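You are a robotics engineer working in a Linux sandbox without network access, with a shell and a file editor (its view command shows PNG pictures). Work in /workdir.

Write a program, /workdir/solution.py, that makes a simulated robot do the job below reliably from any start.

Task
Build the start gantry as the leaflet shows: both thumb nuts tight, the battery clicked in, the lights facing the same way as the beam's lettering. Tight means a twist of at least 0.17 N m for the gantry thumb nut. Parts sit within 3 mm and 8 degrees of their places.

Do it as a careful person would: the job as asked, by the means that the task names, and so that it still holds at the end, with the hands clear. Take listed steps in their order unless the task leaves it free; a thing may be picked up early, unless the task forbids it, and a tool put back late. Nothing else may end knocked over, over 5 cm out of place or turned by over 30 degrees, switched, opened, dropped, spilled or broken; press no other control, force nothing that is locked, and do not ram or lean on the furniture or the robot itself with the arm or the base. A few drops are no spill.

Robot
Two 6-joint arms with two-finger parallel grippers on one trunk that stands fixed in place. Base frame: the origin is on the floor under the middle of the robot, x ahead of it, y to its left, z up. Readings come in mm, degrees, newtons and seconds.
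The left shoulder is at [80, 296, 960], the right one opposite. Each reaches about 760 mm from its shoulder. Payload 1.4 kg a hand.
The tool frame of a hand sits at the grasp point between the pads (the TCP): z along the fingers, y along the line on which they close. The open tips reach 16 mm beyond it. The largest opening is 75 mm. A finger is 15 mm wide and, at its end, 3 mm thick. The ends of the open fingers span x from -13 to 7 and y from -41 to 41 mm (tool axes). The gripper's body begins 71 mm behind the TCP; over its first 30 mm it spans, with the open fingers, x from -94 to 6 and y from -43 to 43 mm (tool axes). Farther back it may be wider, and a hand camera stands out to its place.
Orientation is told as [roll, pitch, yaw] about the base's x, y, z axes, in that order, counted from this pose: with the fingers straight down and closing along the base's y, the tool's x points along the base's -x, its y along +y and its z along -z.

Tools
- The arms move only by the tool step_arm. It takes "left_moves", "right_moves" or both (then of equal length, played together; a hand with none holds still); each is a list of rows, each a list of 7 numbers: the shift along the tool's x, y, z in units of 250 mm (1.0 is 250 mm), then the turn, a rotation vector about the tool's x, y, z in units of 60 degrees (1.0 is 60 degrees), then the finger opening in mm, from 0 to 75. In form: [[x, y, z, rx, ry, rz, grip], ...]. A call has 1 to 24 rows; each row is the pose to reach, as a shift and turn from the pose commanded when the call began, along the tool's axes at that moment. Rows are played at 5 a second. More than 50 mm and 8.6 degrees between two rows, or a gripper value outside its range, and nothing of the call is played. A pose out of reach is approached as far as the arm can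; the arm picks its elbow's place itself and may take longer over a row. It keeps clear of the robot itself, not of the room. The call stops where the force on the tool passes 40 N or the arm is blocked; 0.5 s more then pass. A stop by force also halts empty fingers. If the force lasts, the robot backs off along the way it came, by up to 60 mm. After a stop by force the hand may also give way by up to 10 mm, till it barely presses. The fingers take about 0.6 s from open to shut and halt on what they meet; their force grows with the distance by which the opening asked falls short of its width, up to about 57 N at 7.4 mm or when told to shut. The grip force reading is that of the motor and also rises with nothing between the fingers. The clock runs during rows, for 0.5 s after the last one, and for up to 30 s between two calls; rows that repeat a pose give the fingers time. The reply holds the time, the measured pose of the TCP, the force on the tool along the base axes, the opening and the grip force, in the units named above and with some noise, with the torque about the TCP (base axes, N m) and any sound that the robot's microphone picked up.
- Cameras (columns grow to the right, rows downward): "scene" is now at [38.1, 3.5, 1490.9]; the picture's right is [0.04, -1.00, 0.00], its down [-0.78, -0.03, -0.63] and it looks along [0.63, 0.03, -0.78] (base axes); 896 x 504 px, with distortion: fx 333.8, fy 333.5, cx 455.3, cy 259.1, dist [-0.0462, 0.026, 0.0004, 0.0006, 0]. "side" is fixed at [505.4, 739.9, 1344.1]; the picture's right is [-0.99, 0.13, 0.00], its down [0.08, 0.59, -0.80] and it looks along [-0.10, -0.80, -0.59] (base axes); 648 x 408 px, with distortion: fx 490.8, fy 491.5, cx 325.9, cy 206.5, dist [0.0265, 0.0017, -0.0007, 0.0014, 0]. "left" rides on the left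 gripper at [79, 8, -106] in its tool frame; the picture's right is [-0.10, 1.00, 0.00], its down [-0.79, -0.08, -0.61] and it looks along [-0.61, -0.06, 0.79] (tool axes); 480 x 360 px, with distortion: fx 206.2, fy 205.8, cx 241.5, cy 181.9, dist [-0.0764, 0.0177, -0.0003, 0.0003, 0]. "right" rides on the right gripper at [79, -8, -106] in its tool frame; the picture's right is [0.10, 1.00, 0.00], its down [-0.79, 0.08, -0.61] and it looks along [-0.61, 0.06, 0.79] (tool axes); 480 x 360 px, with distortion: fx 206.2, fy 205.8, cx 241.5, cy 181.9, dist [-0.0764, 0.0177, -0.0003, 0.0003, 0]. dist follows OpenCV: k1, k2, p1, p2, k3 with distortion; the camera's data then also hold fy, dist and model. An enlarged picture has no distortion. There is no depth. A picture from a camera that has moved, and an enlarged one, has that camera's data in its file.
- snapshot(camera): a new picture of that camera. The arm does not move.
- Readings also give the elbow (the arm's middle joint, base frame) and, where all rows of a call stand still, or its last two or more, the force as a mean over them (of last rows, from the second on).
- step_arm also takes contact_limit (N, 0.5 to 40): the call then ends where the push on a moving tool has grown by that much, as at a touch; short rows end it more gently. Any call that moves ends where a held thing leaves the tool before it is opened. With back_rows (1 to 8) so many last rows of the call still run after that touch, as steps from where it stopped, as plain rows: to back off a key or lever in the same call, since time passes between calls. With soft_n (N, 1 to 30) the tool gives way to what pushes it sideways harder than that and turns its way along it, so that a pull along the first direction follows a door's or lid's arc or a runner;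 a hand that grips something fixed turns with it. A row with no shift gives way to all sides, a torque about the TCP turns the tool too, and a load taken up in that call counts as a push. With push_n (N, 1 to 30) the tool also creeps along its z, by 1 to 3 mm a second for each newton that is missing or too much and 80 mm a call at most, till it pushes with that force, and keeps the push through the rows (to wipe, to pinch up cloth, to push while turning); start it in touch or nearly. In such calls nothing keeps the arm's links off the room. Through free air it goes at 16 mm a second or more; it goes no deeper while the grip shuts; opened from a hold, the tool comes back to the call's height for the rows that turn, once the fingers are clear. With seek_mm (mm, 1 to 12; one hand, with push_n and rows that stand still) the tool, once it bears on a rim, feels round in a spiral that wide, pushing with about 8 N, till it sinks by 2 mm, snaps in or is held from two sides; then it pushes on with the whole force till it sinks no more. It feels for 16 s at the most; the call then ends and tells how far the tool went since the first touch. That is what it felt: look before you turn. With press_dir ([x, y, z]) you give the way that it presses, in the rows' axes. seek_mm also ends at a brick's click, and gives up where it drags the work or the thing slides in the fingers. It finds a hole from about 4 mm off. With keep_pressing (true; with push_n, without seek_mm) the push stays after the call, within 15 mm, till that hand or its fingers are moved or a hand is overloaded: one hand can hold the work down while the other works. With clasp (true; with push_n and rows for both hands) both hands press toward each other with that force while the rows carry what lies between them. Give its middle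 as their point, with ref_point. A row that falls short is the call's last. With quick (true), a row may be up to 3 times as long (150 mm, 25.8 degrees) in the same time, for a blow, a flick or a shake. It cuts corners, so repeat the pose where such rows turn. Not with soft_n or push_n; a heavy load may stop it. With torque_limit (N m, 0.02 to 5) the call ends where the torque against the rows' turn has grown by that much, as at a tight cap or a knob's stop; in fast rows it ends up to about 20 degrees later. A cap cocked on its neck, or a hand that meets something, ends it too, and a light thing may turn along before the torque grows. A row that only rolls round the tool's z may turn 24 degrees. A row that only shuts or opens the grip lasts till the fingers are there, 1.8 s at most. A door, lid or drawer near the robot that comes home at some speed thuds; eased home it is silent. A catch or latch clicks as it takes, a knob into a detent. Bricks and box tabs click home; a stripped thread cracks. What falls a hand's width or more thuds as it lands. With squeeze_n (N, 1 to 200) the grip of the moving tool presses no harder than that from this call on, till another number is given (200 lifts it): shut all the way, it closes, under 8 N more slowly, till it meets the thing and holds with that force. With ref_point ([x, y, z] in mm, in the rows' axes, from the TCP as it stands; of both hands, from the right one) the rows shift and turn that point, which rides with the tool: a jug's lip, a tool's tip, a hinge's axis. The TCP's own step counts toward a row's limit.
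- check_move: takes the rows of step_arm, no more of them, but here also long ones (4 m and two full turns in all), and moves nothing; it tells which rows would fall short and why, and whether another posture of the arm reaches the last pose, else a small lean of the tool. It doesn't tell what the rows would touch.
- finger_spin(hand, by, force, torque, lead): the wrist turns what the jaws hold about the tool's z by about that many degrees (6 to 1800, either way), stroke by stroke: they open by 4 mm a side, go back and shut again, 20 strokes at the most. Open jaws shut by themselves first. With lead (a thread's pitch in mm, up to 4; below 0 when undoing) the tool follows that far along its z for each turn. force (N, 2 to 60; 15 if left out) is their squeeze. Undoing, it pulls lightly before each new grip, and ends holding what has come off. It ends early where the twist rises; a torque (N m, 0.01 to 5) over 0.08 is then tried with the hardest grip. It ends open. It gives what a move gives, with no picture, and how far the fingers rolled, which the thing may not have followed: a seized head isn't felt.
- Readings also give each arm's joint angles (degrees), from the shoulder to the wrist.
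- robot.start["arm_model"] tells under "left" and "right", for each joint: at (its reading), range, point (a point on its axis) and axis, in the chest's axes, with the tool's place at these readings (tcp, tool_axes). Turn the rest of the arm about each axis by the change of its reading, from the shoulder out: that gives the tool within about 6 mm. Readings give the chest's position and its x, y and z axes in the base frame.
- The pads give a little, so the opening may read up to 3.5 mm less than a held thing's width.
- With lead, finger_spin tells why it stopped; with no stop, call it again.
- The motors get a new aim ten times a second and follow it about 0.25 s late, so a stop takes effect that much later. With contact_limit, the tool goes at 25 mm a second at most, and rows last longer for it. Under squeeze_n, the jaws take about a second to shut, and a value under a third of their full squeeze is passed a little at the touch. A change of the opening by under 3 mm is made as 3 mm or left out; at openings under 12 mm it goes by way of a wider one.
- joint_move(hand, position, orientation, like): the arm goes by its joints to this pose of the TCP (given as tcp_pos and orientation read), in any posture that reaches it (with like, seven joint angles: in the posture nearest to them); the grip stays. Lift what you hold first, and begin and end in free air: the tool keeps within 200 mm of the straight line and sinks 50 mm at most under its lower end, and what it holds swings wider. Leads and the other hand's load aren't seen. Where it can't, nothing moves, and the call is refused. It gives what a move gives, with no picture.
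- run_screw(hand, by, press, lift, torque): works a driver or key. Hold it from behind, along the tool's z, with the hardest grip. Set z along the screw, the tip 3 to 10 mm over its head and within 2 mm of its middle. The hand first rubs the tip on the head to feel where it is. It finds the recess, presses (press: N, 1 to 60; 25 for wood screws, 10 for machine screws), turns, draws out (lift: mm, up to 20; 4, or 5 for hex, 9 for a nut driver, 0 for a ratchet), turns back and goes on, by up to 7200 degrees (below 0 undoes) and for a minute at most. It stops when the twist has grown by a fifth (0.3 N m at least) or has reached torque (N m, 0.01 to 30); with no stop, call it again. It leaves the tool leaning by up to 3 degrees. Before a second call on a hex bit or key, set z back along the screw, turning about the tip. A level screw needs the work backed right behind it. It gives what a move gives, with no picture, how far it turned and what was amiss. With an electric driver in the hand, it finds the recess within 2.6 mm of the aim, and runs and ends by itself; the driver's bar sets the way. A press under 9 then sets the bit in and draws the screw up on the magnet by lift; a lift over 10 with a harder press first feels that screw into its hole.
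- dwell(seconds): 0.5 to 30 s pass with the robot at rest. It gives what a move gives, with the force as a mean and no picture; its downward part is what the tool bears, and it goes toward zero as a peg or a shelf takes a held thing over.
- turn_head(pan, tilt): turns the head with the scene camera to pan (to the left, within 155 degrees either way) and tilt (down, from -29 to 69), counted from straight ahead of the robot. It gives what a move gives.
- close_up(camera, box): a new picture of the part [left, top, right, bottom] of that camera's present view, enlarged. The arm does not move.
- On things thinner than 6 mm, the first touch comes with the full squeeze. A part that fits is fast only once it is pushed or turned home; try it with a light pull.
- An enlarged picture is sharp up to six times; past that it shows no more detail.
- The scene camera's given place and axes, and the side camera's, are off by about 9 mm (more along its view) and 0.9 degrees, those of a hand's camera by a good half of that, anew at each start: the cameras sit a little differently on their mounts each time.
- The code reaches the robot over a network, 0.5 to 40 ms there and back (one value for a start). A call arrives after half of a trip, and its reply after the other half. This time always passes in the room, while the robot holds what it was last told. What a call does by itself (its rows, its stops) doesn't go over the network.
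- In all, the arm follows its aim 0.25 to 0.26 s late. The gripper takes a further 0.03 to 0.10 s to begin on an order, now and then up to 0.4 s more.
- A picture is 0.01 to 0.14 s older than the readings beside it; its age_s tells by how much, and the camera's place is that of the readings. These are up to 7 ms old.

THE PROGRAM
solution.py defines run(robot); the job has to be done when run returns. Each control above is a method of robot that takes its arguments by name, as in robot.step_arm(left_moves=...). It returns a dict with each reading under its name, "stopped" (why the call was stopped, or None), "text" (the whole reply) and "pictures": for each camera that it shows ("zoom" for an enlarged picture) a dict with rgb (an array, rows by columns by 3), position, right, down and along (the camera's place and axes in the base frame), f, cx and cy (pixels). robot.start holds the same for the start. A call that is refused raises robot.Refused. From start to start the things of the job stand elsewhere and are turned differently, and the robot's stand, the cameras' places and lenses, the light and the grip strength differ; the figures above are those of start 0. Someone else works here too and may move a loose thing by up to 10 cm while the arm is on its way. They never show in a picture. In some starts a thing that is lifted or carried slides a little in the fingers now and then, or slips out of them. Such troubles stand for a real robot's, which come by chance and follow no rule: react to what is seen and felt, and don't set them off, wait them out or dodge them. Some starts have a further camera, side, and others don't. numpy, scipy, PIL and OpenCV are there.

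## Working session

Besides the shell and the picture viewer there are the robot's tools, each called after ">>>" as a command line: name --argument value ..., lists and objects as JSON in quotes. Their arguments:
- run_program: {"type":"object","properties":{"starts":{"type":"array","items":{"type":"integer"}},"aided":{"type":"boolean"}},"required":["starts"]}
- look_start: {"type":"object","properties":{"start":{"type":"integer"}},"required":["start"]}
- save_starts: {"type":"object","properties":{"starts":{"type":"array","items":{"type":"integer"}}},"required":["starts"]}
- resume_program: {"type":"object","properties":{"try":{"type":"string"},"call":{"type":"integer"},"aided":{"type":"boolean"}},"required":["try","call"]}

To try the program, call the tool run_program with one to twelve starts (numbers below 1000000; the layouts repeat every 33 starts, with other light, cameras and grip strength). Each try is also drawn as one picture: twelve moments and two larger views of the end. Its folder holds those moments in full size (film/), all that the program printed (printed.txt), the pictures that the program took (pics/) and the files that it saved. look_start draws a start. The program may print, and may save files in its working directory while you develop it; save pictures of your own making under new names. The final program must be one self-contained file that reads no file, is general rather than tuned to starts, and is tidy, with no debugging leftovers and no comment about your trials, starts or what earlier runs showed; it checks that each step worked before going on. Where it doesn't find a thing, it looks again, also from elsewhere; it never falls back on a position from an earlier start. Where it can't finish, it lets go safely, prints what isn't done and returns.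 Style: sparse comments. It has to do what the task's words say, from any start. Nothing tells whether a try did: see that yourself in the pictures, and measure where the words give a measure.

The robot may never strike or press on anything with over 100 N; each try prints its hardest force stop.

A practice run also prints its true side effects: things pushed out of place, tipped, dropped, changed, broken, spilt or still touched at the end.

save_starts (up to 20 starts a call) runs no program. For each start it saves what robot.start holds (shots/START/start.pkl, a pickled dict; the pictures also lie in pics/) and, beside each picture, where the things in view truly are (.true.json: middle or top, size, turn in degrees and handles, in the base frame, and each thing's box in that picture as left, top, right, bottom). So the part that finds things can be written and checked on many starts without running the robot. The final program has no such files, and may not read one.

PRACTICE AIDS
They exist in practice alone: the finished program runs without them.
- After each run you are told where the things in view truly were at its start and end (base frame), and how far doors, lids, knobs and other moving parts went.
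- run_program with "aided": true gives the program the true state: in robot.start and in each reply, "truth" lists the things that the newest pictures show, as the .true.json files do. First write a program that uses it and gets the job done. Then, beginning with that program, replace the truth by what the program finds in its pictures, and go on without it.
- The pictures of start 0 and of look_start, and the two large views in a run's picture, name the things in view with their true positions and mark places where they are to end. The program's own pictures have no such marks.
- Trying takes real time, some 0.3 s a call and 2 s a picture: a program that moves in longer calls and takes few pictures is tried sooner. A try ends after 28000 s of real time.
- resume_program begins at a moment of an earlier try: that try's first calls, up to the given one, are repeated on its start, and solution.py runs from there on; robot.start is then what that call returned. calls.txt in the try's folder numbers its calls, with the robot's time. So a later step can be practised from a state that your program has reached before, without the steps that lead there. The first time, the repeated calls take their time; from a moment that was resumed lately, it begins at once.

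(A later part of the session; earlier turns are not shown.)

```bash
cd /workdir && cat src/g_*.py
```

```text
# ---------------------------------------------------------------- room to move

FINGER = np.array([(16, -4.65, 2.7), (2.4, -16.9, 5.15), (-11, -29.7, 7.6), (-45, -56, 21.7), (-62, -80, 25)])
BODY = np.array([(-44, 0, z, 33) for z in (-110, -140, -170)] + [(90, 0, -118, 24), (60, 0, -125, 14), (35, 0, -128, 14),
                                                                  (10, 0, -130, 14)], float)
LIMBS = ((1, (0, 0, 264), 50), (2, (80, 0, 50), 45), (2, (160, 0, 60), 42), (3, (0, 0, 0), 45), (3, (35, 0, 55), 38),
         (3, (74, 0, 20), 38), (3, (74, 0, 68), 36))


@functools.lru_cache(32)
def hand_balls(width):
    """Balls that fill the hand, as x, y, z and radius in the tool's frame; the fingers' come first."""
    balls = []
    for z, n in ((14.6, 3), (8.5, 3), (2.4, 4), (-4, 4), (-11, 4), (-21, 4), (-32, 4), (-45, 3)):
        back, thick = (np.interp(z, FINGER[::-1, 0], FINGER[::-1, k]) for k in (1, 2))
        balls += [(x, side * (width + thick) / 2, z, thick / 2) for side in (1, -1)
                  for x in np.linspace(back + thick / 2, 6.5 - thick / 2, n)]
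    half = max(43, width / 2 + 25) - 16
    balls += [(x, y, -81, 20) for x in np.linspace(-76, -11, 4) for y in np.linspace(-half, half, 4)]
    return np.vstack([balls, BODY])


FINGER_BALLS = 58


def arm_balls(hand, q, width, load=np.zeros((0, 4))):
    """The middles and radii of the balls that fill an arm and its load, for one set of joint angles or for many."""
    frames, own = links(hand, q), np.vstack([hand_balls(round(width)), load])
    P = own[:, :3] @ frames[6][..., :3, :3].swapaxes(-1, -2) + frames[6][..., None, :3, 3]
    limbs = np.stack([frames[j][..., :3, :3] @ np.array(p, float) + frames[j][..., :3, 3] for j, p, _ in LIMBS], -2)
    return np.concatenate([P, limbs], -2), np.r_[own[:, 3], [r for _, _, r in LIMBS]]


class Balls:
    """An arm without its fingers, as something that hides things."""

    def __init__(self, hand, q, width):
        P, radii = (a[FINGER_BALLS:] for a in arm_balls(hand, q, width))
        self.P, self.radii = P, radii + 6
        self.centre = (P.min(0) + P.max(0)) / 2
        self.reach = np.linalg.norm(P - self.centre, axis=1).max() + 50

    def hides(self, points, eye):
        rays, d = points - eye, self.P - eye
        lengths = (rays ** 2).sum(1)[:, None]
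        along = rays @ d.T
        t = np.clip(along / lengths, 0, 1)
        return ((d ** 2).sum(1) - 2 * t * along + t * t * lengths < self.radii ** 2).any(1)


ROBOT_BLOCKS = [(tf((-75, 0, 446)), np.array([225, 400, 447.0])), (tf((-20, 0, 1250)), np.array([90, 110, 360.0]))]


def block_distance(P, T, half):
    d = abs((P - T[:3, 3]) @ T[:3, :3]) - half
    d, inside = np.maximum(d, 0), np.minimum(np.maximum(np.maximum(d[..., 0], d[..., 1]), d[..., 2]), 0)
    return np.sqrt(np.einsum('...i,...i', d, d)) + inside


def shape_balls(shape, T):
    """Balls that hold a shape's blocks, in the frame in which it has the pose T."""
    balls = []
    for B, half in shape.blocks:
        pitch = max(np.sort(half)[1], 6) if np.sort(half)[0] > 4 else 6
        counts = np.maximum(np.round(half / pitch), 1).astype(int)
        cells = itertools.product(*(((np.arange(n) + 0.5) / n * 2 - 1) * h for n, h in zip(counts, half)))
        balls += [np.r_[apply(T @ B, p), 0.8 * np.linalg.norm(half / counts)] for p in cells]
    return np.array(balls)


class World:
    """What one arm has to keep clear of, in the robot's frame."""

    def __init__(self, eyes, hand, layout, other_q=None):
        belief, other = eyes.belief, eyes.arms[OTHER[hand]]
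        self.hand, self.back = hand, inv(belief.pose('robot'))
        self.table = self.back @ belief.pose('table')
        self.other = arm_balls(other.hand, other.q if other_q is None else other_q, other.width)
        self.things = []
        for name, T in layout:
            shape, T = eyes.shape(name), self.back @ T
            corners = apply(T, shape.corners)
            self.things.append((corners.min(0), corners.max(0), 5 * (name == 'leaflet'),
                                [(T @ B, half) for B, half in shape.blocks]))

    def clearance(self, q, width, load=np.zeros((0, 4)), enough=25):
        """For each set of joint angles, the millimetres to spare; the fingers need least and may go near the table."""
        P, radii = arm_balls(self.hand, q, width, load)
        radii = radii + np.r_[[0] * FINGER_BALLS, [4] * (len(radii) - FINGER_BALLS - len(LIMBS) - len(load)),
                              [0] * len(load), [8] * len(LIMBS)]
        x, y, z = np.moveaxis((P - self.table[:3, 3]) @ self.table[:3, :3], -1, 0)
        z = z - radii
        z[:, :FINGER_BALLS] = np.minimum(5 * z[:, :FINGER_BALLS] - 6, z[:, :FINGER_BALLS] + 6)
        spare = np.minimum(np.minimum(np.minimum(-x, y) - radii - 5, z), enough).ravel()
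        P, radii = P.reshape(-1, 3), np.tile(radii, len(q))
        x, y, z, span = *P.T, radii + enough
        robot = [((-300, -400, 0), (150, 400, 1600), 8, ROBOT_BLOCKS)]
        for lo, hi, margin, blocks in self.things + robot:
            near = np.nonzero((z - span < hi[2]) & (x - span < hi[0]) & (x + span > lo[0]) & (y - span < hi[1])
                              & (y + span > lo[1]))[0]
            for T, half in blocks if len(near) else ():
                spare[near] = np.minimum(spare[near], block_distance(P[near], T, half) - radii[near] - margin)
        Q, sizes = self.other
        near = np.nonzero((y - span < Q[:, 1].max() + 70) & (y + span > Q[:, 1].min() - 70))[0]
        if len(near):
            spare[near] = np.minimum(spare[near], (cdist(P[near], Q[::2]) - sizes[::2]).min(1) - radii[near] - 20)
        return spare.reshape(len(q), -1).min(1)

    def cost(self, poses, width, rise=30, rough=False, slack=0):
        """What it costs to hold the tool at each pose, to back out of it and to rise from it; infinite if it can't."""
        poses = self.back @ poses
        cost, left = np.full(len(poses), np.inf), np.nonzero(poses[:, 2, 2] < 0.3)[0]
        moves = [(0, 0)] + [(40, 0), (0, rise), (20, 0), (0, rise / 3), (0, rise * 2 / 3)][:0 if rough else 3 + 2 * (rise > 50)]
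        joints, spare, angles = np.full(len(poses), 99.0), np.full(len(poses), 12.0), []
        for back, up in moves:
            angles.append(np.zeros((len(poses), 6)))
            angles[-1][left] = ik(self.hand, backed_off(raised(poses[left], up), back))
            joints[left] = np.minimum(joints[left], room(angles[-1][left]) - 5 * rough + slack)
            left = left[joints[left] > 2.5]
        for q in angles if not rough else ():
            if len(left):
                spare[left] = np.minimum(spare[left], self.clearance(q[left], width, enough=12) + slack)
                left = left[spare[left] > 0.8]
        cost[left] = 5 / (joints[left] - 1) + 3 / spare[left] + 0.5 * (1 + poses[left, 2, 2])
        return cost

    def route(self, start, end, width, load=np.zeros((0, 4))):
        """Joint angles to pass on a clear way between two postures; a narrow way only where there is no wide one."""
        for margin in (20, 11, 5):
            path = self.explore(start, end, width, load, margin)
            if path:
                return path
        raise Trouble(f'no clear way was found for the {self.hand} arm')

    def explore(self, start, end, width, load, margin):
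        ends = self.clearance(np.array([start, end]), width, load)
        places = fk(self.hand, np.array([start, end]))[:, :3, 3]

        def shortfall(q):
            away = cdist(fk(self.hand, q)[:, :3, 3], places) + 60 * cdist(q, [start, end])
            needed = (ends - 1.5 - 0.1 * abs(ends) + 0.007 * margin * away).min(1)
            return np.minimum(needed, margin) - self.clearance(q, width, load)

        def length(a, b):
            return abs(b - a) @ JOINT_ARMS

        def clear(a, b):
            return shortfall(np.linspace(a, b, 3 + int(length(a, b) / 22))[1:]).max() <= 0

        def exits(q):
            T = fk(self.hand, q)
            vias = ik(self.hand, np.array([raised(backed_off(T, back), up) for back, up in EXITS]))
            return [[q]] + [[q, via] for via in vias[room(vias) > 0] if clear(q, via)]

        if clear(start, end):
            return [end]
        trees = [exits(start), exits(end)]
        for a, b in sorted(itertools.product(*trees), key=lambda pair: len(pair[0]) + len(pair[1]))[1:]:
            if clear(a[-1], b[-1]):
                return a[1:] + b[::-1]
        random = np.random.default_rng(margin)
        for spread in np.geomspace(0.12, 0.9, 14):
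            share = random.uniform(-0.1, 1.1, (40, 1)).clip(0, 1)
            vias = start + share * (end - start) + spread * (random.normal(size=(40, 6)) * (0.5, 0.5, 0.6, 1, 0.7, 0.8)
                                                             - (0, 0.5, 0.3, -0.6, 0, 0))
            vias = vias[room(vias) > 1]
            vias = vias[shortfall(vias) <= -2] if len(vias) else vias
            for via in sorted(vias, key=lambda via: length(start, via) + length(via, end))[:10]:
                joined = []
                for tree in trees:
                    nearest = sorted(tree[1:], key=lambda path: length(path[-1], via))[:2]
                    path = next((path for path in tree[:1] + nearest if clear(path[-1], via)), None)
                    if path:
                        joined.append(path)
                        tree.append(path + [via])
                if len(joined) == 2:
                    return joined[0][1:] + [via] + joined[1][::-1]
        return None


EXITS = ((0, 50), (50, 0), (40, 40), (0, 110))
JOINT_ARMS = np.array([450, 450, 400, 250, 170, 110.0])


# ---------------------------------------------------------------- grasps

OPENING = 14
TIPS = np.array([(6.5, 0, 16), (-4.65, 0, 16), (-16.9, 0, 2.4)])
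PAD = np.array([(x, 0, z) for z in np.arange(-13, 16, 2.0) for x in np.arange(-29.5, 6, 2.0)
                if x > np.interp(z, FINGER[::-1, 0], FINGER[::-1, 1])])


class Grasps:
    """The ways to pinch a thing: the tool's pose in its frame, the width between the fingers, and a cost."""

    def __init__(self, thing):
        found = []
        for axis, low, high, points in thing.pinches:
            width, flat = high[axis] - low[axis] + 2, [k for k in range(3) if k != axis]
            low, high = np.array(low)[flat], np.array(high)[flat]

            def area(G):
                on = apply(G, PAD)[:, flat]
                return 4 * np.clip(np.minimum(on - low, high - on).min(1) / 2 + 0.5, 0, 1).sum()

            for sign, angle in itertools.product((1,) if len(thing.twins) > 1 else (1, -1), range(0, 360, 15)):
                y, z = sign * np.eye(3)[axis], -np.eye(3)[flat[1]]
                R = np.c_[np.cross(y, z), y, z] @ ry(angle * RAD)
                poses = [backed_off(tf(point, R), depth) @ tf((max(0, 2.5 - 0.3 * depth), 0, 0))
                         for point in points for depth in (11, 7, 2, -5)]
                if not points and R[2, 2] < 0.1:
                    floor = 2.3 - (TIPS @ R.T)[:, 2].min()
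                    poses = [max((tf((x, 0, floor), R) for x in range(-14, 15)), key=lambda G: area(G) - G[:3, 2] @ G[:3, 3])]
                found += [(G, width, 90 / min(area(G), 320)) for G in poses
                          if area(G) >= 45 + 15 * bool(points) and self.fits(thing.shape, G, width)]
        self.poses, self.widths, self.costs = (np.array(a) for a in zip(*found))

    @staticmethod
    def fits(shape, G, width):
        for opening, back, least in ((0, 0, -0.5), (OPENING, 0, 2), (OPENING, 15, 2), (OPENING, 30, 2)):
            balls = hand_balls(round(width + opening))
            P = apply(backed_off(G, back), balls[:, :3])
            radii = balls[:, 3] + 4 * (np.arange(len(balls)) >= FINGER_BALLS)
            if min((block_distance(P, T, half) - radii).min() for T, half in shape.blocks) < least:
                return False
        return True

    def table(self, world, poses, rise=30, only=None, rough=False):
        """The cost of each grasp on the thing at each of these poses."""
        cost = np.full((len(poses), len(self.poses)), np.inf)
        for width in np.unique(self.widths):
            which = np.nonzero((self.widths == width) & (True if only is None else only))[0]
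            tools = (np.array(poses)[:, None] @ self.poses[which]).reshape(-1, 4, 4)
            cost[:, which] = world.cost(tools, width + OPENING, rise, rough).reshape(len(poses), -1)
        return cost

    def shun(self, G, cost):
        """Makes the grasps that are turned like this one dearer."""
        self.costs = self.costs + cost * ((self.poses[:, :3, :3] * G[:3, :3]).sum((1, 2)) > 2.85)

    def above_table(self, T):
        """Which grasps keep the hand above the table."""
        balls = hand_balls(40)
        tools = T @ self.poses
        return (tools[:, 2, :3] @ balls[:, :3].T + tools[:, 2, 3:] - balls[:, 3]).min(1) > TABLE + 1.2


def on_beam(T):
    return T[2, 3] > TABLE + TOWER


def plan(worlds, thing, grasps, start, goals, rise, rests, now=None):
    """The first move that leads to a goal: hand, grasp, the twin that it takes, and where to put the thing down first.

    `rests` gives the poses in which it may be put down, by tilt. With the worlds as they are `now`, a first move is
    made in those, and has to end on the table."""
    twins = start @ thing.twins
    picks = {hand: grasps.table(world, twins) + grasps.costs for hand, world in (now or worlds).items()}
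    first = np.array([picks[hand].min(0) for hand in worlds])
    last = np.array([grasps.table(world, goals, rise).min(0) for world in worlds.values()])
    if not (np.isfinite(first).any() and np.isfinite(last).any()):
        return None

    def move(cost, stop):
        h, g = np.unravel_index(cost.argmin(), cost.shape)
        hand = list(worlds)[h]
        return Move(hand, g, thing.twins[picks[hand][:, g].argmin()], stop, cost.min())

    best = move(first + last + (np.inf if now else 0), None)
    if best.cost < first.min() + last.min() + REGRASP:
        return best
    stops, extra, costs = [], [], []
    for poses, tippy in rests():
        twins = poses[:, None] @ thing.twins
        rough = [[grasps.table(world, twins[:, k], only=grasps.above_table(twins[0, k]), rough=True)
                  for k in range(len(thing.twins))] for world in worlds.values()]
        stops, extra, costs = stops + list(poses), extra + list(tippy), costs + [np.min(rough, axis=1)]
    if not stops:
        return best if np.isfinite(best.cost) else None
    costs, extra, checked = np.concatenate(costs, axis=1), np.array(extra) + REGRASP, set()
    barred = np.array([np.inf if now and on_beam(T) else 0 for T in stops])
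    for _ in range(80):
        onward, then = last, []
        for _ in range(2):
            then.append((costs + (onward + grasps.costs)[:, None]).min((0, 2)) + extra)
            onward = np.minimum(last, (costs + then[-1][:, None]).min(1))
        total = costs + first[:, None] + (then[-1] + barred)[:, None]
        n = total.min((0, 2)).argmin()
        if total.min() >= best.cost:
            break
        h, g = np.unravel_index((costs[:, n] + onward + grasps.costs).argmin(), last.shape)
        unchecked = ({n} | ({(costs[h, :, g] + then[0]).argmin()} if onward[h, g] < last[h, g] else set())) - checked
        if not unchecked:
            return move(total[:, n], stops[n])
        for k in unchecked:
            costs[:, k] = [grasps.table(world, stops[k] @ thing.twins).min(0) for world in worlds.values()]
        checked |= unchecked
    return best if np.isfinite(best.cost) else None


REGRASP = 2.0
Move = collections.namedtuple('Move', 'hand grasp twin stop cost')
```

```bash
cd /workdir && cat src/h_*.py
```

```text
# ---------------------------------------------------------------- handling

PARKED = {hand: np.array([22 * side, -25, 30, 70, 0, 0]) * RAD for hand, side in SIDE.items()}
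GAZE = np.array([-math.sin(25 * RAD), 0, math.cos(25 * RAD)])
SCENERY = ('leaflet', 'rack')
FIRM = 200


def sliding(shift, angle):
    """The covariance of a thing's slide between the fingers."""
    return variance((shift, 0.03, shift), (0.05, angle, 0.05))


class Hands:
    """Finds, picks up, carries and puts down the things."""

    def __init__(self, robot):
        self.robot, self.belief, self.things = robot, Belief(), all_things()
        self.arms = {hand: Arm(robot, self.belief, hand) for hand in SIDE}
        self.eyes = Eyes(robot, self.belief, self.arms, self.things)
        self.grasps = {name: Grasps(thing) for name, thing in self.things.items() if thing.pinches}
        self.balls = {name: shape_balls(thing.shape, tf()) for name, thing in self.things.items()}

    def pose(self, name):
        return self.belief.pose(name)

    def held(self, hand):
        return next((name for name in self.eyes.known if self.belief.parent[name] == hand), None)

    def loose(self):
        return [name for name in self.eyes.known if name in self.grasps and self.belief.parent[name] is None]

    def layout(self, *without):
        return [(name, self.pose(name)) for name in self.eyes.known
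                if name not in without and self.belief.parent[name] not in SIDE]

    def world(self, hand, *without):
        return World(self.eyes, hand, self.layout(*without))

    def worlds(self, layout):
        return {hand: World(self.eyes, hand, layout, PARKED[OTHER[hand]]) for hand in SIDE}

    def elbow_room(self, name, poses, layout, edges=True):
        """How far a thing would keep from the others and from the table's edges, at each of these poses."""
        balls = self.balls[name]
        P = balls[:, :3] @ poses[:, :3, :3].swapaxes(1, 2) + poses[:, None, :3, 3]
        x, y, _ = np.moveaxis(apply(inv(self.pose('table')), P), -1, 0)
        spare = np.min([-x - 20, x + TABLE_DEPTH, y - 20, TABLE_WIDTH - y - 20], axis=0) + (0 if edges else 1e3)
        for other, T in layout:
            for B, half in self.things[other].shape.blocks:
                spare = np.minimum(spare, block_distance(P, T @ B, half))
        return (spare - balls[:, 3]).min(1)

    def rests(self, name, layout):
        """Free poses in which to put a thing down, tilt by tilt, with what each costs."""
        thing = self.things[name]
        grid = lifted(list(itertools.product(range(240, 561, 20), range(-440, 441, 20))), 0)
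        remote = np.hypot(grid[:, 0] - 380, np.maximum(abs(grid[:, 1]) - 60, 0) / 2)
        for (R, period), tippy in zip(thing.rests, thing.tippy):
            poses, costs = [], []
            for yaw in range(0, period, 30) if tippy < np.inf else ():
                options = np.tile(resting(thing.shape, rz(yaw * RAD) @ R, (0, 0)), (len(grid), 1, 1))
                options[:, :3, 3] += grid
                if not yaw or np.ptp((thing.shape.corners @ R.T)[:, :2], axis=0).max() > 42:
                    spare = self.elbow_room(name, options, layout)
                merit = np.where(spare > 20, np.minimum(spare, 80) - 0.4 * remote, -np.inf)
                for _ in range(12):
                    if merit.max() > -np.inf:
                        k = merit.argmax()
                        poses.append(options[k])
                        costs.append(tippy + 10 / spare[k])
                        merit[np.linalg.norm(grid - grid[k], axis=1) < 75] = -np.inf
            if poses:
                yield np.array(poses), costs

    def travel(self, hand, q, width=None):
        arm, name = self.arms[hand], self.held(hand)
        load = shape_balls(self.things[name].shape, self.belief.local[name]) if name else np.zeros((0, 4))
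        path = self.world(hand).route(arm.q, q, max(arm.width, width or 0), load)
        if width:
            arm.grip = float(width)
        arm.follow(path, 36 if name else 45)

    def park(self, hand):
        if abs(self.arms[hand].q - PARKED[hand]).max() > 8 * RAD:
            self.travel(hand, PARKED[hand])

    def look(self, hand, name, more=0.0):
        camera = hand + ' camera'
        view = self.eyes.picture(camera, self.eyes.corners(name), 6 + 3 * self.eyes.spread(camera, name))
        return self.eyes.measure([view], name, more)

    def viewpoints(self, hand, point, distance, margin, steep=(0.6, 1)):
        """Postures from which the hand's camera sees a point, the easiest first; `steep` bounds the sine of its dip."""
        arm, world = self.arms[hand], self.world(hand)
        poses = np.array([tf(point, rz(way * RAD) @ ry(lean * RAD) @ rz(roll * RAD) @ OVER)
                          for way in range(0, 360, 20) for lean in (10, 30, 50, 70) for roll in range(0, 360, 30)])
        poses = poses @ tf(-MOUNT - distance * GAZE)
        q = arm.solve(poses)
        cameras = (poses @ tf(MOUNT))[:, :3, 3]
        dip = (cameras[:, 2] - point[2]) / distance
        good = (room(q) > 6) & (dip > steep[0]) & (dip <= steep[1])
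        good[good] = world.clearance(q[good], arm.width, enough=margin + 1) > margin if good.any() else []
        for name, T in self.layout():
            good[good] = ~self.things[name].shape.hides(apply(inv(T), cameras[good]), apply(inv(T), point + (0, 0, 25)))
        return sorted(q[good], key=lambda q: abs(q - arm.q) @ JOINT_ARMS + 2000 / room(q))

    def missing(self):
        return [name for name in self.things if name not in self.eyes.known]

    def review(self, view):
        """Searches a picture for the things that have left their places, and for all that are missing."""
        moved = [name for name in self.loose() + ['base'] * (view.camera == SCENE)
                 if name in self.eyes.known and self.eyes.gone(view, name)]
        self.note(f'{moved} seem gone in {view.camera}') if moved else 0  #D
        for name in moved + self.missing():
            if view.camera == SCENE or name in self.grasps:
                self.eyes.find(view, name)

    def survey(self):
        self.review(self.eyes.overview())

    def search(self, wanted):
        """Looks for missing things: with the head's camera, and then with the hands' from place to place."""
        for hand in SIDE:
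            self.park(hand)
        self.survey()
        places = [np.array([x, y, TABLE]) for y in (130, 380, -130, -380) for x in (540, 330)]
        while places and set(wanted) & set(self.missing()):
            last = [self.pose(name)[:3, 3] for name in wanted if name in self.missing() and name in self.belief.local]
            point = places.pop(int(cdist(places, last).min(1).argmin()) if last else 0)
            hand = 'left' if point[1] > 0 else 'right'
            self.park(OTHER[hand])
            for q in self.viewpoints(hand, point, 320, 45)[:1]:
                self.travel(hand, q, 60)
                self.look(hand, 'base')
                self.review(self.eyes.picture(hand + ' camera'))

    def calibrate(self, hand):
        """Learns where the hand's camera sits and how the joints misread, from three views of the base that agree."""
        arm, taken, agreeing, before = self.arms[hand], [], 0, self.belief.copy()
        self.park(OTHER[hand])
        for along in (40, 0, 80) * 3:
            point = self.pose('base')[:3, 3] + (0, along * SIDE[hand], 10)
            options = self.viewpoints(hand, point, 290, 25 if agreeing else 45, (0.7, 1))[:40]
            if not options:
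                continue
            self.travel(hand, max(options, key=lambda q: min([abs(q - t)[2:].sum() for t in taken], default=0)), 60)
            taken.append(arm.q)
            self.eyes.check_fingers(hand)
            if self.look(hand, 'base', 0.06):
                agreeing += 1
            if agreeing and self.eyes.surprised:
                self.note('calibration starts afresh')  #D
                self.belief.restore(before)
                agreeing = 0
            if agreeing == 3:
                return
        if not agreeing:
            raise Trouble(f'the {hand} camera did not make out the base')

    def recognise(self, hand, name):
        """Makes sure of how a loose thing lies, from close by. Returns whether it lies about as believed."""
        thing, camera, before = self.things[name], hand + ' camera', self.pose(name)
        span = 6 + 2.5 * self.eyes.spread(camera, name)
        view = self.eyes.picture(camera, self.eyes.corners(name), span + 10)
        seen = self.eyes.identify(view, name, apply(before, thing.spine.mean(0)), span, before)
        seen = seen._replace(pose=seen.pose @ nearest_twin(thing, seen.pose, before))
        good = seen.backed > self.eyes.least(name) + 0.08 and seen.coloured > 0.1
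        if good and np.linalg.norm(gap(seen.pose, before)[3:]) > 25 * RAD:
            self.eyes.lay(camera, name, seen)
            return False
        found = self.eyes.measure([view], name, start=seen.pose if good else None)
        if found is False:
            self.eyes.known.remove(name)
            if not self.eyes.find(self.eyes.picture(camera), name):
                self.eyes.phantoms.append((name, apply(before, thing.shape.centre)))
        return found is not False

    def approach(self, hand, name, G, width):
        """Brings the open fingers round a thing, looking at it on the way."""
        arm, world, tool = self.arms[hand], self.world(hand), self.pose(name) @ G
        hovers = arm.solve(np.array([raised(backed_off(tool, back), up) for back, up in ((85, 10), (40, 45), (60, 0), (40, 0))]))
        self.travel(hand, next((q for q in hovers if room(q) > 2 and world.clearance(q[None], width)[0] > 8), hovers[-1]), width)
        if name in self.loose() and not self.recognise(hand, name):
            raise Changed(f'the {name} does not lie as expected')
        self.review(self.eyes.picture(hand + ' camera'))
        if name not in self.loose():
            self.look(hand, 'base')
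        for back in (24, 0):
            tool = self.pose(name) @ G
            if name not in self.eyes.known or np.isinf(self.world(hand, name).cost(tool[None], width, 10, slack=1)[0]):
                raise Changed(f'the {name} is not free to be taken so')
            arm.line(*([backed_off(tool, 40), backed_off(tool, back)] if back else [raised(tool, 1.5)]))
            if self.look(hand, name) is False:
                raise Trouble(f'the {name} is no longer there')
            if back:
                arm.settle(backed_off(self.pose(name) @ G, back), across=2.5, up=3, tilt=3, yaw=3, tries=2)
        arm.settle(self.pose(name) @ G, across=1.2, up=1.0, tilt=2.5, yaw=3, tries=4)

    def shut(self, hand, name, width, squeeze=FIRM):
        arm = self.arms[hand]
        arm.fingers(0, squeeze_n=squeeze)
        if abs(arm.width - width) > 1.5 or arm.reply[hand + '_finger_force'] < min(0.7 * squeeze, 30):
            arm.fingers(0)
        self.note(f'width {arm.width} of {width} force {arm.reply[hand + "_finger_force"]}') if squeeze == FIRM else 0  #D
        if not width - 4.5 < arm.width < width + 2.5:
            arm.fingers(width + OPENING)
            self.belief.loosen(name, variance((4, 4, 0), (0, 0, 5)))
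            raise Trouble(f'the fingers did not shut on the {name}')

    def pick(self, name, move):
        hand, grasps, belief = move.hand, self.grasps[name], self.belief
        arm, G, width = self.arms[hand], grasps.poses[move.grasp], grasps.widths[move.grasp]
        belief.relabel(name, move.twin)
        self.park(OTHER[hand])
        try:
            self.approach(hand, name, G, width + OPENING)
            self.shut(hand, name, width)
        except Trouble as trouble:
            grasps.shun(G, 0.2 if isinstance(trouble, Changed) else 1.5)
            raise
        belief.hand_over(name, hand)
        belief.loosen(name, variance((0.7, 3, 0.7), (3, 1.5, 4)), G[:3, 3])
        square = np.cross(belief.local[name][:3, :3] @ G[:3, 1], EY)
        centre = apply(belief.local[name], G[:3, 3])
        squared = tf(centre * (1, 0, 1), turn(square)) @ tf(-centre) @ belief.local[name]
        M = lever(centre - squared[:3, 3])
        belief.observe(hand, name, squared, M.T @ np.linalg.inv(variance((1e3, 0.3, 1e3), (0.6, 1e3, 0.6))) @ M)

    def check_hold(self, hand, name):
        """Measures the thing in the fingers, where it may have slid."""
        arm, about = self.arms[hand], inv(self.belief.local[name])[:3, 3]
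        for shift, angle, more in ((0.5, 1, 0.07), (5, 12, -0.02)):
            self.belief.loosen(name, sliding(shift, angle), about)
            if arm.width > 8 and self.look(hand, name, more) is not False:
                return
        if arm.width < 8:
            self.belief.hand_over(name, None)
            self.eyes.known.remove(name)
        raise Trouble(f'the {name} has slipped')

    def withdraw(self, hand):
        """Backs the open hand out along its fingers, or upward where that is freer."""
        arm, world = self.arms[hand], self.world(hand)
        options = []
        for back, up in ((40, 0), (30, 20), (25, 0), (0, 35), (0, 20), (12, 0)):
            q = arm.solve(np.array([raised(backed_off(arm.pose, back * k), up * k) for k in (0.3, 0.6, 1)]))
            if room(q).min() > -1:
                options.append((min(world.clearance(q, arm.width).min(), 3) - 0.1 * len(options), back, up))
        if options:
            _, back, up = max(options)
            arm.line(raised(backed_off(arm.pose, back), up), speed=12)

    def release(self, hand, name, parent):
        arm, width = self.arms[hand], self.arms[hand].width
        arm.fingers(width + 5)
        self.belief.hand_over(name, parent)
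        arm.fingers(width + OPENING)
        self.withdraw(hand)

    def fitness(self, hand, name, poses, rise=30):
        """What it costs to bring the held thing to each of these poses, and to let go of it there."""
        tools = poses @ inv(self.belief.local[name])
        world = World(self.eyes, hand, self.layout(), PARKED[OTHER[hand]])
        return world.cost(tools, self.arms[hand].width + OPENING, rise, slack=2.5)

    def put_down(self, name, hand, T=None):
        """Puts the held thing down in that pose, or where it can."""
        arm, thing = self.arms[hand], self.things[name]
        options = [(T @ thing.twins, [0] * len(thing.twins))] if T is not None else []
        for poses, extra in itertools.chain(options, [(None, None)]):
            if poses is None:
                poses, extra = (np.concatenate(a) for a in zip(*self.rests(name, self.layout())))
            costs = self.fitness(hand, name, poses) + extra
            if np.isfinite(costs.min()):
                T = poses[costs.argmin()]
                break
        else:
            raise Trouble(f'no place was found to put the {name} down')

        def tool(height):
            return raised(T, height) @ inv(self.belief.local[name])

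        self.travel(hand, arm.path([tool(28)])[0])
        self.check_hold(hand, name)
        self.look(hand, 'base')
        self.review(self.eyes.picture(hand + ' camera'))
        if self.elbow_room(name, T[None], self.layout(), False)[0] < 5 or np.isinf(self.fitness(hand, name, T[None])[0]):
            raise Changed(f'the place for the {name} is no longer free')
        arm.line(tool(7), speed=8)
        arm.settle(tool(6), across=5, up=2.5, tilt=1.5, yaw=6, tries=3)
        point = apply(self.belief.local[name], thing.shape.centre)
        for _ in range(3):
            height = self.eyes.corners(name)[:, 2].min() - TABLE
            if arm.sink(np.clip(height + 4, 8, 12), point) < 3 or self.eyes.corners(name)[:, 2].min() - TABLE < -2:
                break
        arm.relax()
        self.note(f'put down at height {self.eyes.corners(name)[:, 2].min() - TABLE:.1f} off {gap(self.pose(name), T) / SC}')  #D
        self.release(hand, name, None)
        self.eyes.lay_as_is(name)
        self.recognise(hand, name)

    def shoves(self, name):
        """Where the fingertips start, how they move, how hard they bear down, and how the thing will then lie.

        A low thing is dragged by its top, and a tall one is tipped over."""
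        T, thing = self.pose(name), self.things[name]
        spot, top = apply(T, thing.spine.mean(0)), self.eyes.corners(name)[:, 2].max()
        if top < TABLE + 32:
            B, half = max(thing.shape.blocks, key=lambda block: block[1].prod())
            spot[2] = apply(T @ B, half * CUBE)[:, 2].max() + 4
            return [(spot, shift, 4, tf(shift) @ T) for far in (45, 85) for shift in lifted(ring(far, 12), 0)]
        spot[2] = top - 12 - 48 * (name == 'flag') + 6 * name.endswith('light')
        ways = [sign * T[:3, axis] for axis in ((1,) if name == 'flag' else (0, 1)) for sign in (1, -1)]
        return [(spot - 28 * way, 46 * way, 0,
                 resting(thing.shape, turn(np.cross(EZ, way) * 90 * RAD) @ T[:3, :3], spot + (top - TABLE + 25) / 2 * way))
                for way in ways]

    def shove(self, name, keep_off=()):
        """Shifts a thing that no grasp can fetch, with the shut fingertips. Returns whether there was a way."""
        T, layout, grasps, options = self.pose(name), self.layout(name), self.grasps[name], []
        round_it, without = self.worlds(layout + [(name, T)]), self.worlds(layout)
        turns = np.array([tf(R=rz(way * RAD) @ ry(lean * RAD) @ rz(roll * RAD) @ OVER) for way in range(0, 360, 20)
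                          for lean in (10, 30, 45, 55, 65) for roll in range(0, 360, 30)])
        tips = turns[:, :3, :3] @ np.array([(x, y, 16) for x in (6.5, -4.65) for y in (-2.7, 2.7)]).T
        turns[:, :3, 3] = np.c_[-tips[:, :2].mean(2), -tips[:, 2].min(1)]
        for start, shift, force, end in self.shoves(name):
            spare = self.elbow_room(name, np.array([nudged(T, gap(end, T) * k) for k in (0.4, 0.7, 1)]), layout)
            if spare.min() < 8 or self.elbow_room(name, end[None], keep_off)[0] < 15:
                continue
            then = min((grasps.table(world, end @ self.things[name].twins) + grasps.costs).min() for world in without.values())
            then = min(then, 8) + 40 / spare[-1] + np.linalg.norm(end[:2, 3] - (400, 0)) / 200
            for hand in SIDE:
                tools = tf(start) @ turns
                cost = sum(without[hand].cost(tf(shift * k) @ tools, 1, rough=True) for k in (0, 1))
                tools = tools[np.argsort(cost)[:min(np.isfinite(cost).sum(), 60)]]
                if len(tools):
                    cost = round_it[hand].cost(tools, 1) + sum(without[hand].cost(tf(shift * k) @ tools, 1) for k in (0.5, 1))
                    options.append((cost.min() / 2 + then, hand, tools[cost.argmin()], shift, force))
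        cost, hand, tool, shift, force = min(options, key=lambda option: option[0], default=[np.inf] * 5)
        if np.isinf(cost):
            return False
        self.note(f'== shove {name} {hand} {cost:.1f} tilt {math.acos(-tool[2, 2]) / RAD:.0f} by {shift} {force}')  #D
        arm = self.arms[hand]
        self.park(OTHER[hand])
        self.approach(hand, name, inv(T) @ tool, 1)
        arm.press(force)
        self.eyes.known.remove(name)
        arm.send(*arm.commands(arm.path([tf(shift * k / 8) @ arm.pose for k in range(1, 9)]), -force))
        arm.line(raised(arm.pose, 30))
        self.withdraw(hand)
        self.search([name])
        return True

    def recover(self):
        """Gets both hands clear after a mishap; what is still held stays in the hand."""
        for hand, arm in self.arms.items():
            name = self.held(hand)
            arm.relax()
            if name and arm.width < 8:
                self.belief.hand_over(name, None)
                self.eyes.known.remove(name)
            if not self.held(hand):
                if arm.grip == 0:
                    arm.fingers(arm.width + OPENING)
                if self.world(hand).clearance(arm.q[None], arm.width)[0] < 10:
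                    self.withdraw(hand)
        self.belief.loosen('base', variance((3, 3, 0), (0, 0, 1)))

    def note(self, text):  #D
        print(f'{self.robot.t:5.0f} {text}')  #D
```

```bash
cd /workdir && head -330 src/i_*.py
```

```text
# ---------------------------------------------------------------- building

# A part's parent, the poses that fill its place there, how high above them it begins to enter and by which points,
# below which height it has entered, and its play once it sits.
Seat = collections.namedtuple('Seat', 'parent poses entry tips inside play')
NUT_SEAT, THREAD_TOP, NUT_WIDTH = PLATE + TOWER + BEAM, 149.0, 25.2
NUT_GRASP = tf((0, 0, 19.5), ry(math.pi))
NUT_TORQUE, CONTACTS = 0.38, 5.0
RODS = (-ROD_X, ROD_X)
CARRY_HEIGHTS = (14, 28, 42, 58)


def all_seats():
    """The seats in the leaflet's order."""
    def at(xs, z, twins=spins(1)):
        return np.vstack([tf((x, 0, z)) @ twins for x in xs])

    def seat(parent, poses, entry, inside=None, tips=np.zeros((1, 3)), play=variance((0.3, 0.3, 0.3), (1, 1, 2))):
        return Seat(parent, poses, entry, tips, inside or entry - 5, play)

    seats = {'tower ' + n: seat('base', at(RODS, PLATE, spins(4)), ROD_TOP - PLATE) for n in '12'}
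    seats['beam'] = seat('base', at([0], PLATE + TOWER, spins(2)), ROD_TOP - PLATE - TOWER, tips=np.outer(RODS, EX),
                         play=variance((0.4, 0.4, 0.2), (0.2, 0.05, 0.15)))
    for n in '12':
        seats['nut ' + n] = seat('base', at(RODS, THREAD_TOP, spins(24)), ROD_TOP - THREAD_TOP)
    seats['battery'] = seat('beam', at([BATTERY_X], BEAM + CONTACTS, spins(2)), 7 - CONTACTS, 1.3)
    for colour in ('red', 'green', 'yellow'):
        seats[colour + ' light'] = seat('beam', at([LIGHT_X[colour]], BEAM - PEG), PEG)
    seats['flag'] = seat('beam', at([FLAG_X], BEAM - PEG), PEG)
    return seats


def rod_thing():
    shape = Shape(1e3, 1e3)
    shape.prism(ring(3, 8), 0, ROD_TOP, ANY)
    return Thing(shape.done(), ANY, (0, 0, 0), 1, [], [(1, (-3, -2, 100), (3, 2, 158), [(0, 0, 140)])], spins(24))


def stretch(sites):
    """How far the farther rod stands from the shoulder on its side."""
    rods = sites[:, None, :2, 3] + sites[:, None, :2, 0] * np.array(RODS)[:, None]
    return np.linalg.norm(rods[..., None, :] - [shoulder(hand)[:2] for hand in SIDE], axis=-1).min(2).max(1)


class Builder(Hands):
    """Builds the gantry step by step."""

    def __init__(self, robot):
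        super().__init__(robot)
        self.seats, self.fitted, self.done, self.site = all_seats(), {}, [], None
        self.ignorance = self.belief.copy()

    def persist(self, step, *args):
        """Repeats a step after mishaps and changes, till it works or they have been too many."""
        patience, shaken = 12.0, False
        while True:
            try:
                if shaken:
                    self.recover()
                return step(*args)
            except Trouble as trouble:
                self.note(f'TROUBLE {trouble}')  #D
                patience, shaken = patience - (0.7 if isinstance(trouble, Changed) else 2), True
                if patience < 0:
                    raise

    def get_ready(self):
        for hand, arm in self.arms.items():
            self.park(hand) if self.eyes.known else arm.follow([PARKED[hand]])
        self.belief.restore(self.ignorance)
        self.eyes.known.clear()
        self.eyes.face_table()
        self.eyes.find_table(self.eyes.overview())
        self.survey()
        if 'base' in self.missing():
            raise Trouble('the base was not found')
        for hand in SIDE:
            self.calibrate(hand)
        self.park(hand)
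        if not self.eyes.measure([self.eyes.picture(SCENE, self.eyes.corners('base'), 20)], 'base') or self.eyes.surprised:
            raise Trouble('the cameras do not agree on the base')

    def free_seats(self, name):
        taken = [S[:3, 3] for other, S in self.fitted.items() if other[:-1] == name[:-1]]
        return np.array([S for S in self.seats[name].poses if all(np.linalg.norm(S[:3, 3] - p) > 50 for p in taken)])

    # ------------------------------------------------------------ a place to build on

    def sweep(self, site, height):
        """The poses that the base passes on its way to a site."""
        start = self.pose('base')
        return [('base', raised(nudged(start, gap(site, start) * k), height)) for k in np.linspace(0, 1, 5)]

    def choose_site(self):
        """Where the base should stand for the wrists to turn both nuts; the fewer things in the way, the better."""
        if self.pose('base')[1, 0] < 0:
            self.belief.relabel('base', spins(2)[1])
        start = self.pose('base')
        sites = np.array([start] + [tf((x, y, TABLE), rz(yaw * RAD)) for x in range(340, 451, 10)
                                    for y in range(-70, 71, 10) for yaw in range(75, 106, 5)])
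        far = stretch(sites)
        cost = (np.maximum(far - 385, 0) / 11 + 50 * (far > 420) + abs(sites[:, 0, 0]) * 6 + np.maximum(380 - sites[:, 0, 3], 0) / 20
                + np.linalg.norm(sites[:, :2, 3] - start[:2, 3], axis=1) / 100)
        cost[1:] += 2.5 + 100 * (self.elbow_room('base', sites[1:], []) < 8)
        for name, T in self.layout('base'):
            P = (apply(T, self.balls[name][:, :3]) - sites[1:, None, :3, 3]) @ sites[1:, :3, :3]
            spare = (block_distance(P, tf(), np.array([150, 35, 150])) - self.balls[name][:, 3]).min(1)
            cost[1:] += (spare < 18) * (100 if name in SCENERY else 2.5) + 0.5 * np.exp(-spare.clip(0) / 40)
        self.note(f'site {sites[cost.argmin(), :2, 3]} {heading(sites[cost.argmin()]) / RAD:.0f} cost {cost.min():.1f} from {start[:2, 3]}')  #D
        return sites[cost.argmin()]

    def outlook(self, name):
        """The layout as it will be when this part's turn comes, and the poses that the part then has to reach."""
        poses, names = {'base': self.site}, list(self.seats)
        for earlier in names[:names.index(name)]:
            poses[earlier] = poses[self.seats[earlier].parent] @ self.seats[earlier].poses[-(earlier[-1] == '2')]
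        goals = poses[self.seats[name].parent] @ self.seats[name].poses
        if name[-1] in '12':
            poses.pop(name[:-1] + '1', None)
        return list(poses.items()) + self.layout('base', *names[:names.index(name) + 1]), goals

    def holes(self, name):
        """The seats in which a part with a peg may wait for another grasp: any way round, in its own or the flag's hole."""
        places = {LIGHT_X.get(name.split()[0], FLAG_X), FLAG_X} if name.endswith(('light', 'flag')) else ()
        return [tf((x, 0, BEAM - PEG)) @ S for x in sorted(places) for S in spins(4)]

    def route_for(self, name, layout, goals, now=None, keep_off=(), without=()):
        layout, now = ([item for item in items or () if item[0] not in without] for items in (layout, now))

        def rests():
            yield from self.rests(name, layout + list(keep_off))
            if self.holes(name):
                yield goals[0] @ inv(self.seats[name].poses[0]) @ self.holes(name), [1.5] * len(self.holes(name))

        return plan(self.worlds(layout), self.things[name], self.grasps[name], self.pose(name), goals,
                    self.seats[name].entry + 20, rests, self.worlds(now) if now else None)

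    def route_aside(self, name, keep_off, without=()):
        """A move that puts a part where it can be fetched when its turn comes."""
        (layout, goals), now = self.outlook(name), self.layout(name)
        return self.route_for(name, layout + now, goals, now, keep_off, without)

    def unblock(self, name, route, keep_off=(), gently=False):
        """Moves what keeps a part from being fetched, or else shoves the part; `route` plans it without some others."""
        T = self.pose(name)
        spare = {other: self.elbow_room(name, T[None], [(other, self.pose(other))], False)[0] for other in self.loose()}
        near = sorted((other for other in spare if other != name and spare[other] < 130), key=spare.get)
        near = sorted(near, key=lambda other: not route([other])) if near and route(near) else []
        fence = [(name, tf(shift) @ T) for shift in lifted(ring(90, 10), 0)]
        for other in near:
            move = self.route_aside(other, fence + list(keep_off))
            if move:
                self.note(f'== {other} blocks {name}: {move.hand} {move.cost:.1f} to {move.stop[:3, 3]}')  #D
                self.transfer(other, move)
                return True
        low = [other for other in near if self.eyes.corners(other)[:, 2].max() < TABLE + 32]
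        return not gently and any(self.shove(other, keep_off) for other in low + [name])

    def face_beam(self):
        """Settles which way round the beam is to go: the way that it is easier brought to."""
        seat, (layout, goals) = all_seats()['beam'], self.outlook('beam')
        if len(goals) > 1 and 'beam' in self.eyes.known:
            moves = [self.route_for('beam', layout, goal[None]) for goal in goals]
            self.seats['beam'] = seat._replace(poses=seat.poses[[np.argmin([m.cost if m else 99 for m in moves])]])

    def clear_site(self, way):
        """Moves the parts that lie in the base's way, or that could not be fetched once the gantry stands."""
        waiting = [name for name in self.seats if name in self.eyes.known]
        for again in range(4):
            for name in [name for name in waiting if name in self.eyes.known]:
                blocking = way and self.elbow_room(name, self.pose(name)[None], way, False)[0] < 12
                later = None if blocking else self.route_for(name, *self.outlook(name))
                if later and later.cost < 12:
                    waiting.remove(name)
                    continue
                move = self.route_aside(name, way)
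                if move and (not later or move.cost < later.cost + 2):
                    self.note(f'== staging {name} blocking {blocking} later {later and later.cost} {move.hand} {move.cost:.1f} to {move.stop[:3, 3]}')  #D
                    self.transfer(name, move)
                elif later or (again and not self.unblock(name, functools.partial(self.route_aside, name, way), way,
                                                          gently=not blocking and bool(way or name.startswith('tower')))):
                    self.note(f'leaving {name} {later and later.cost}')  #D
                    waiting.remove(name)

    def transfer(self, name, move):
        self.pick(name, move)
        self.lift(move.hand, name)
        if move.stop is not None and on_beam(move.stop):
            self.insert(name, move.hand, min(self.holes(name), key=lambda S: abs(self.pose('beam') @ S - move.stop).sum()))
            del self.fitted[name]
        elif move.stop is not None:
            self.put_down(name, move.hand, move.stop)

    def lift(self, hand, name):
        self.arms[hand].line(raised(self.arms[hand].pose, 28), speed=10)
        self.check_hold(hand, name)

    def carry_base(self):
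        """Takes the base to the site, with a hand at the top of each rod."""
        start, rod = self.pose('base'), rod_thing()
        height = next((h for h in CARRY_HEIGHTS if all(
            self.elbow_room(name, T[None], self.sweep(self.site, h), False)[0] > 9 for name, T in self.layout('base', 'leaflet'))), CARRY_HEIGHTS[-1])
        grasps, worlds = Grasps(rod), self.worlds(self.layout('base'))
        for hand in SIDE:
            self.park(hand)
        for hand, side in SIDE.items():
            twins = tf((ROD_X * side, 0, 0)) @ rod.twins
            cost = grasps.costs + sum(grasps.table(worlds[hand], T @ twins, height + 5) for T in (start, self.site))
            cost += 3 * np.maximum((start @ twins[:, None] @ grasps.poses)[..., 1, 2] * side, 0)
            if np.isinf(cost.min()):
                raise Trouble(f'the {hand} hand finds no hold on the base')
            twin, grasp = np.unravel_index(cost.argmin(), cost.shape)
            self.approach(hand, 'base', twins[twin] @ grasps.poses[grasp], 22)
        for hand in SIDE:
            self.shut(hand, 'base', 6)
        start = self.pose('base')
        holds, weight = {hand: inv(start) @ arm.pose for hand, arm in self.arms.items()}, dict.fromkeys(SIDE, 4.0)

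        def go(a, b, speed):
            n = math.ceil(max(np.linalg.norm(gap(b, a) * (1, 1, 1, 0, 0, 150)) / speed, 1))
            poses = np.array([nudged(a, gap(b, a) * (k + 1) / n) for k in range(n)])
            play({arm: arm.commands(arm.path(poses @ holds[hand]), weight[hand]) for hand, arm in self.arms.items()})
            sag = {hand: (b @ holds[hand] - arm.pose)[2, 3] for hand, arm in self.arms.items()}
            self.note(f'carry sag {sag} weight {weight} off {gap(self.arms["left"].pose, b @ holds["left"]) / SC}')  #D
            if min(arm.width for arm in self.arms.values()) < 3:
                raise Trouble('the base has slipped')
            return sag

        try:
            here = start
            for k in range(4):
                sag = go(here, raised(start, height + k), 5)
                here = raised(start, height + k)
                if max(sag.values()) < 4:
                    break
                weight = {hand: np.clip(weight[hand] + sag[hand] / 3.5, 0, 10) for hand in SIDE}
            go(here, raised(self.site, height), 14)
            go(raised(self.site, height), raised(self.site, -3), 4)
        finally:
            self.set_base_down(holds)

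    def set_base_down(self, holds):
        for force in (3, 5, 0):
            play({arm: ([arm.read + arm.strain(-force * EZ)] * 3, None) for arm in self.arms.values()})
        poses = [arm.pose @ inv(holds[hand]) for hand, arm in self.arms.items()]
        rods = [apply(T, (ROD_X * side, 0, ROD_TOP)) for T, side in zip(poses, SIDE.values())]
        along = rods[0] - rods[1]
        self.belief.put('base', None, tf(np.r_[np.mean(rods, axis=0)[:2], TABLE], rz(math.atan2(along[1], along[0]))),
                        variance((3, 3, 0.3), (0.2, 0.2, 1.2)))
        for arm in self.arms.values():
            arm.fingers(22)
        for hand in SIDE:
            self.withdraw(hand)
            self.look(hand, 'base')
        self.note(f'base off site {gap(self.pose("base"), self.site) / SC}')  #D

    def make_room(self):
        self.free_hands()
        self.search(self.seats)
        self.site = self.choose_site() if self.site is None else self.site
        self.face_beam()
        if np.linalg.norm(gap(self.site, self.pose('base')) * (1, 1, 1, 0, 0, ROD_X)) > 10:
            self.clear_site(self.sweep(self.site, CARRY_HEIGHTS[-1]) + [('base', self.site)])
            self.search(self.seats)
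            if any(self.elbow_room(name, self.pose(name)[None], [('base', self.site)], False)[0] < 6 for name in self.loose()):
                self.site = None
                raise Changed('the place for the base is not clear')
            self.carry_base()
        self.site = self.pose('base')
        self.clear_site([])

    def free_hands(self, but=None):
        for hand in SIDE:
            if self.held(hand) not in (None, but):
                self.put_down(self.held(hand), hand)

    # ------------------------------------------------------------ fitting the parts

    def mount(self, name):
        """Fetches a part, by way of the table where it needs another grasp, and fits it."""
        seat = self.seats[name]
        self.free_hands(name)
        for _ in range(8):
            hand = self.belief.parent[name] if name in self.eyes.known else None
            if hand in SIDE:
                seats = self.free_seats(name)
                costs = self.fitness(hand, name, self.pose(seat.parent) @ seats, seat.entry + 20)
                if np.isfinite(costs.min()):
                    return self.insert(name, hand, seats[costs.argmin()])
                self.put_down(name, hand)
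            self.survey()
            if name not in self.eyes.known:
                self.search([name])
            if name not in self.eyes.known:
                raise Trouble(f'the {name} was not found')
            route = functools.partial(self.route_for, name, self.layout(name), self.pose(seat.parent) @ self.free_seats(name), None, ())
            move = route()
            if move is None:
                if self.unblock(name, route):
                    continue
                raise Trouble(f'no way was found to bring the {name} to its place')
            self.note(f'== {name}: {move.hand} cost {move.cost:.1f} tilt {math.acos(-(self.pose(name) @ move.twin @ self.grasps[name].poses[move.grasp])[2, 2]) / RAD:.0f} stop {None if move.stop is None else move.stop[:3, 3]}')  #D
            self.transfer(name, move)
        raise Trouble(f'the {name} was not brought into a fit grasp')

    def offset(self, name, S):
        """How a part lies against a seat, in the parent's axes."""
        return gap(inv(self.pose(self.seats[name].parent)) @ self.pose(name), S)

    def jostle(self):
        self.belief.loosen('base', variance((1, 1, 0.02), (0.02, 0.02, 0.4)))

    def tool(self, name, S, height):
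        """The pose of the tool that holds a part so high over its seat."""
        return raised(self.pose(self.seats[name].parent) @ S, height) @ inv(self.belief.local[name])

    def mouths(self, name, S):
        seat = self.seats[name]
        return apply(raised(self.pose(seat.parent) @ S, seat.entry), seat.tips)

    def watch(self, cameras, name, S):
        """Measures a part and its parent together, close up where they meet. Returns whether a camera saw both."""
        eyes, parent, both = self.eyes, self.seats[name].parent, False
        for camera in cameras:
            close = eyes.picture(camera, np.vstack([eyes.corners(name), self.mouths(name, S)]),
                                 6 + 2 * eyes.spread(camera, name))
            found = eyes.measure([eyes.picture(camera, eyes.corners(parent), 6), close], parent)
            if self.belief.parent[name] in SIDE:
```

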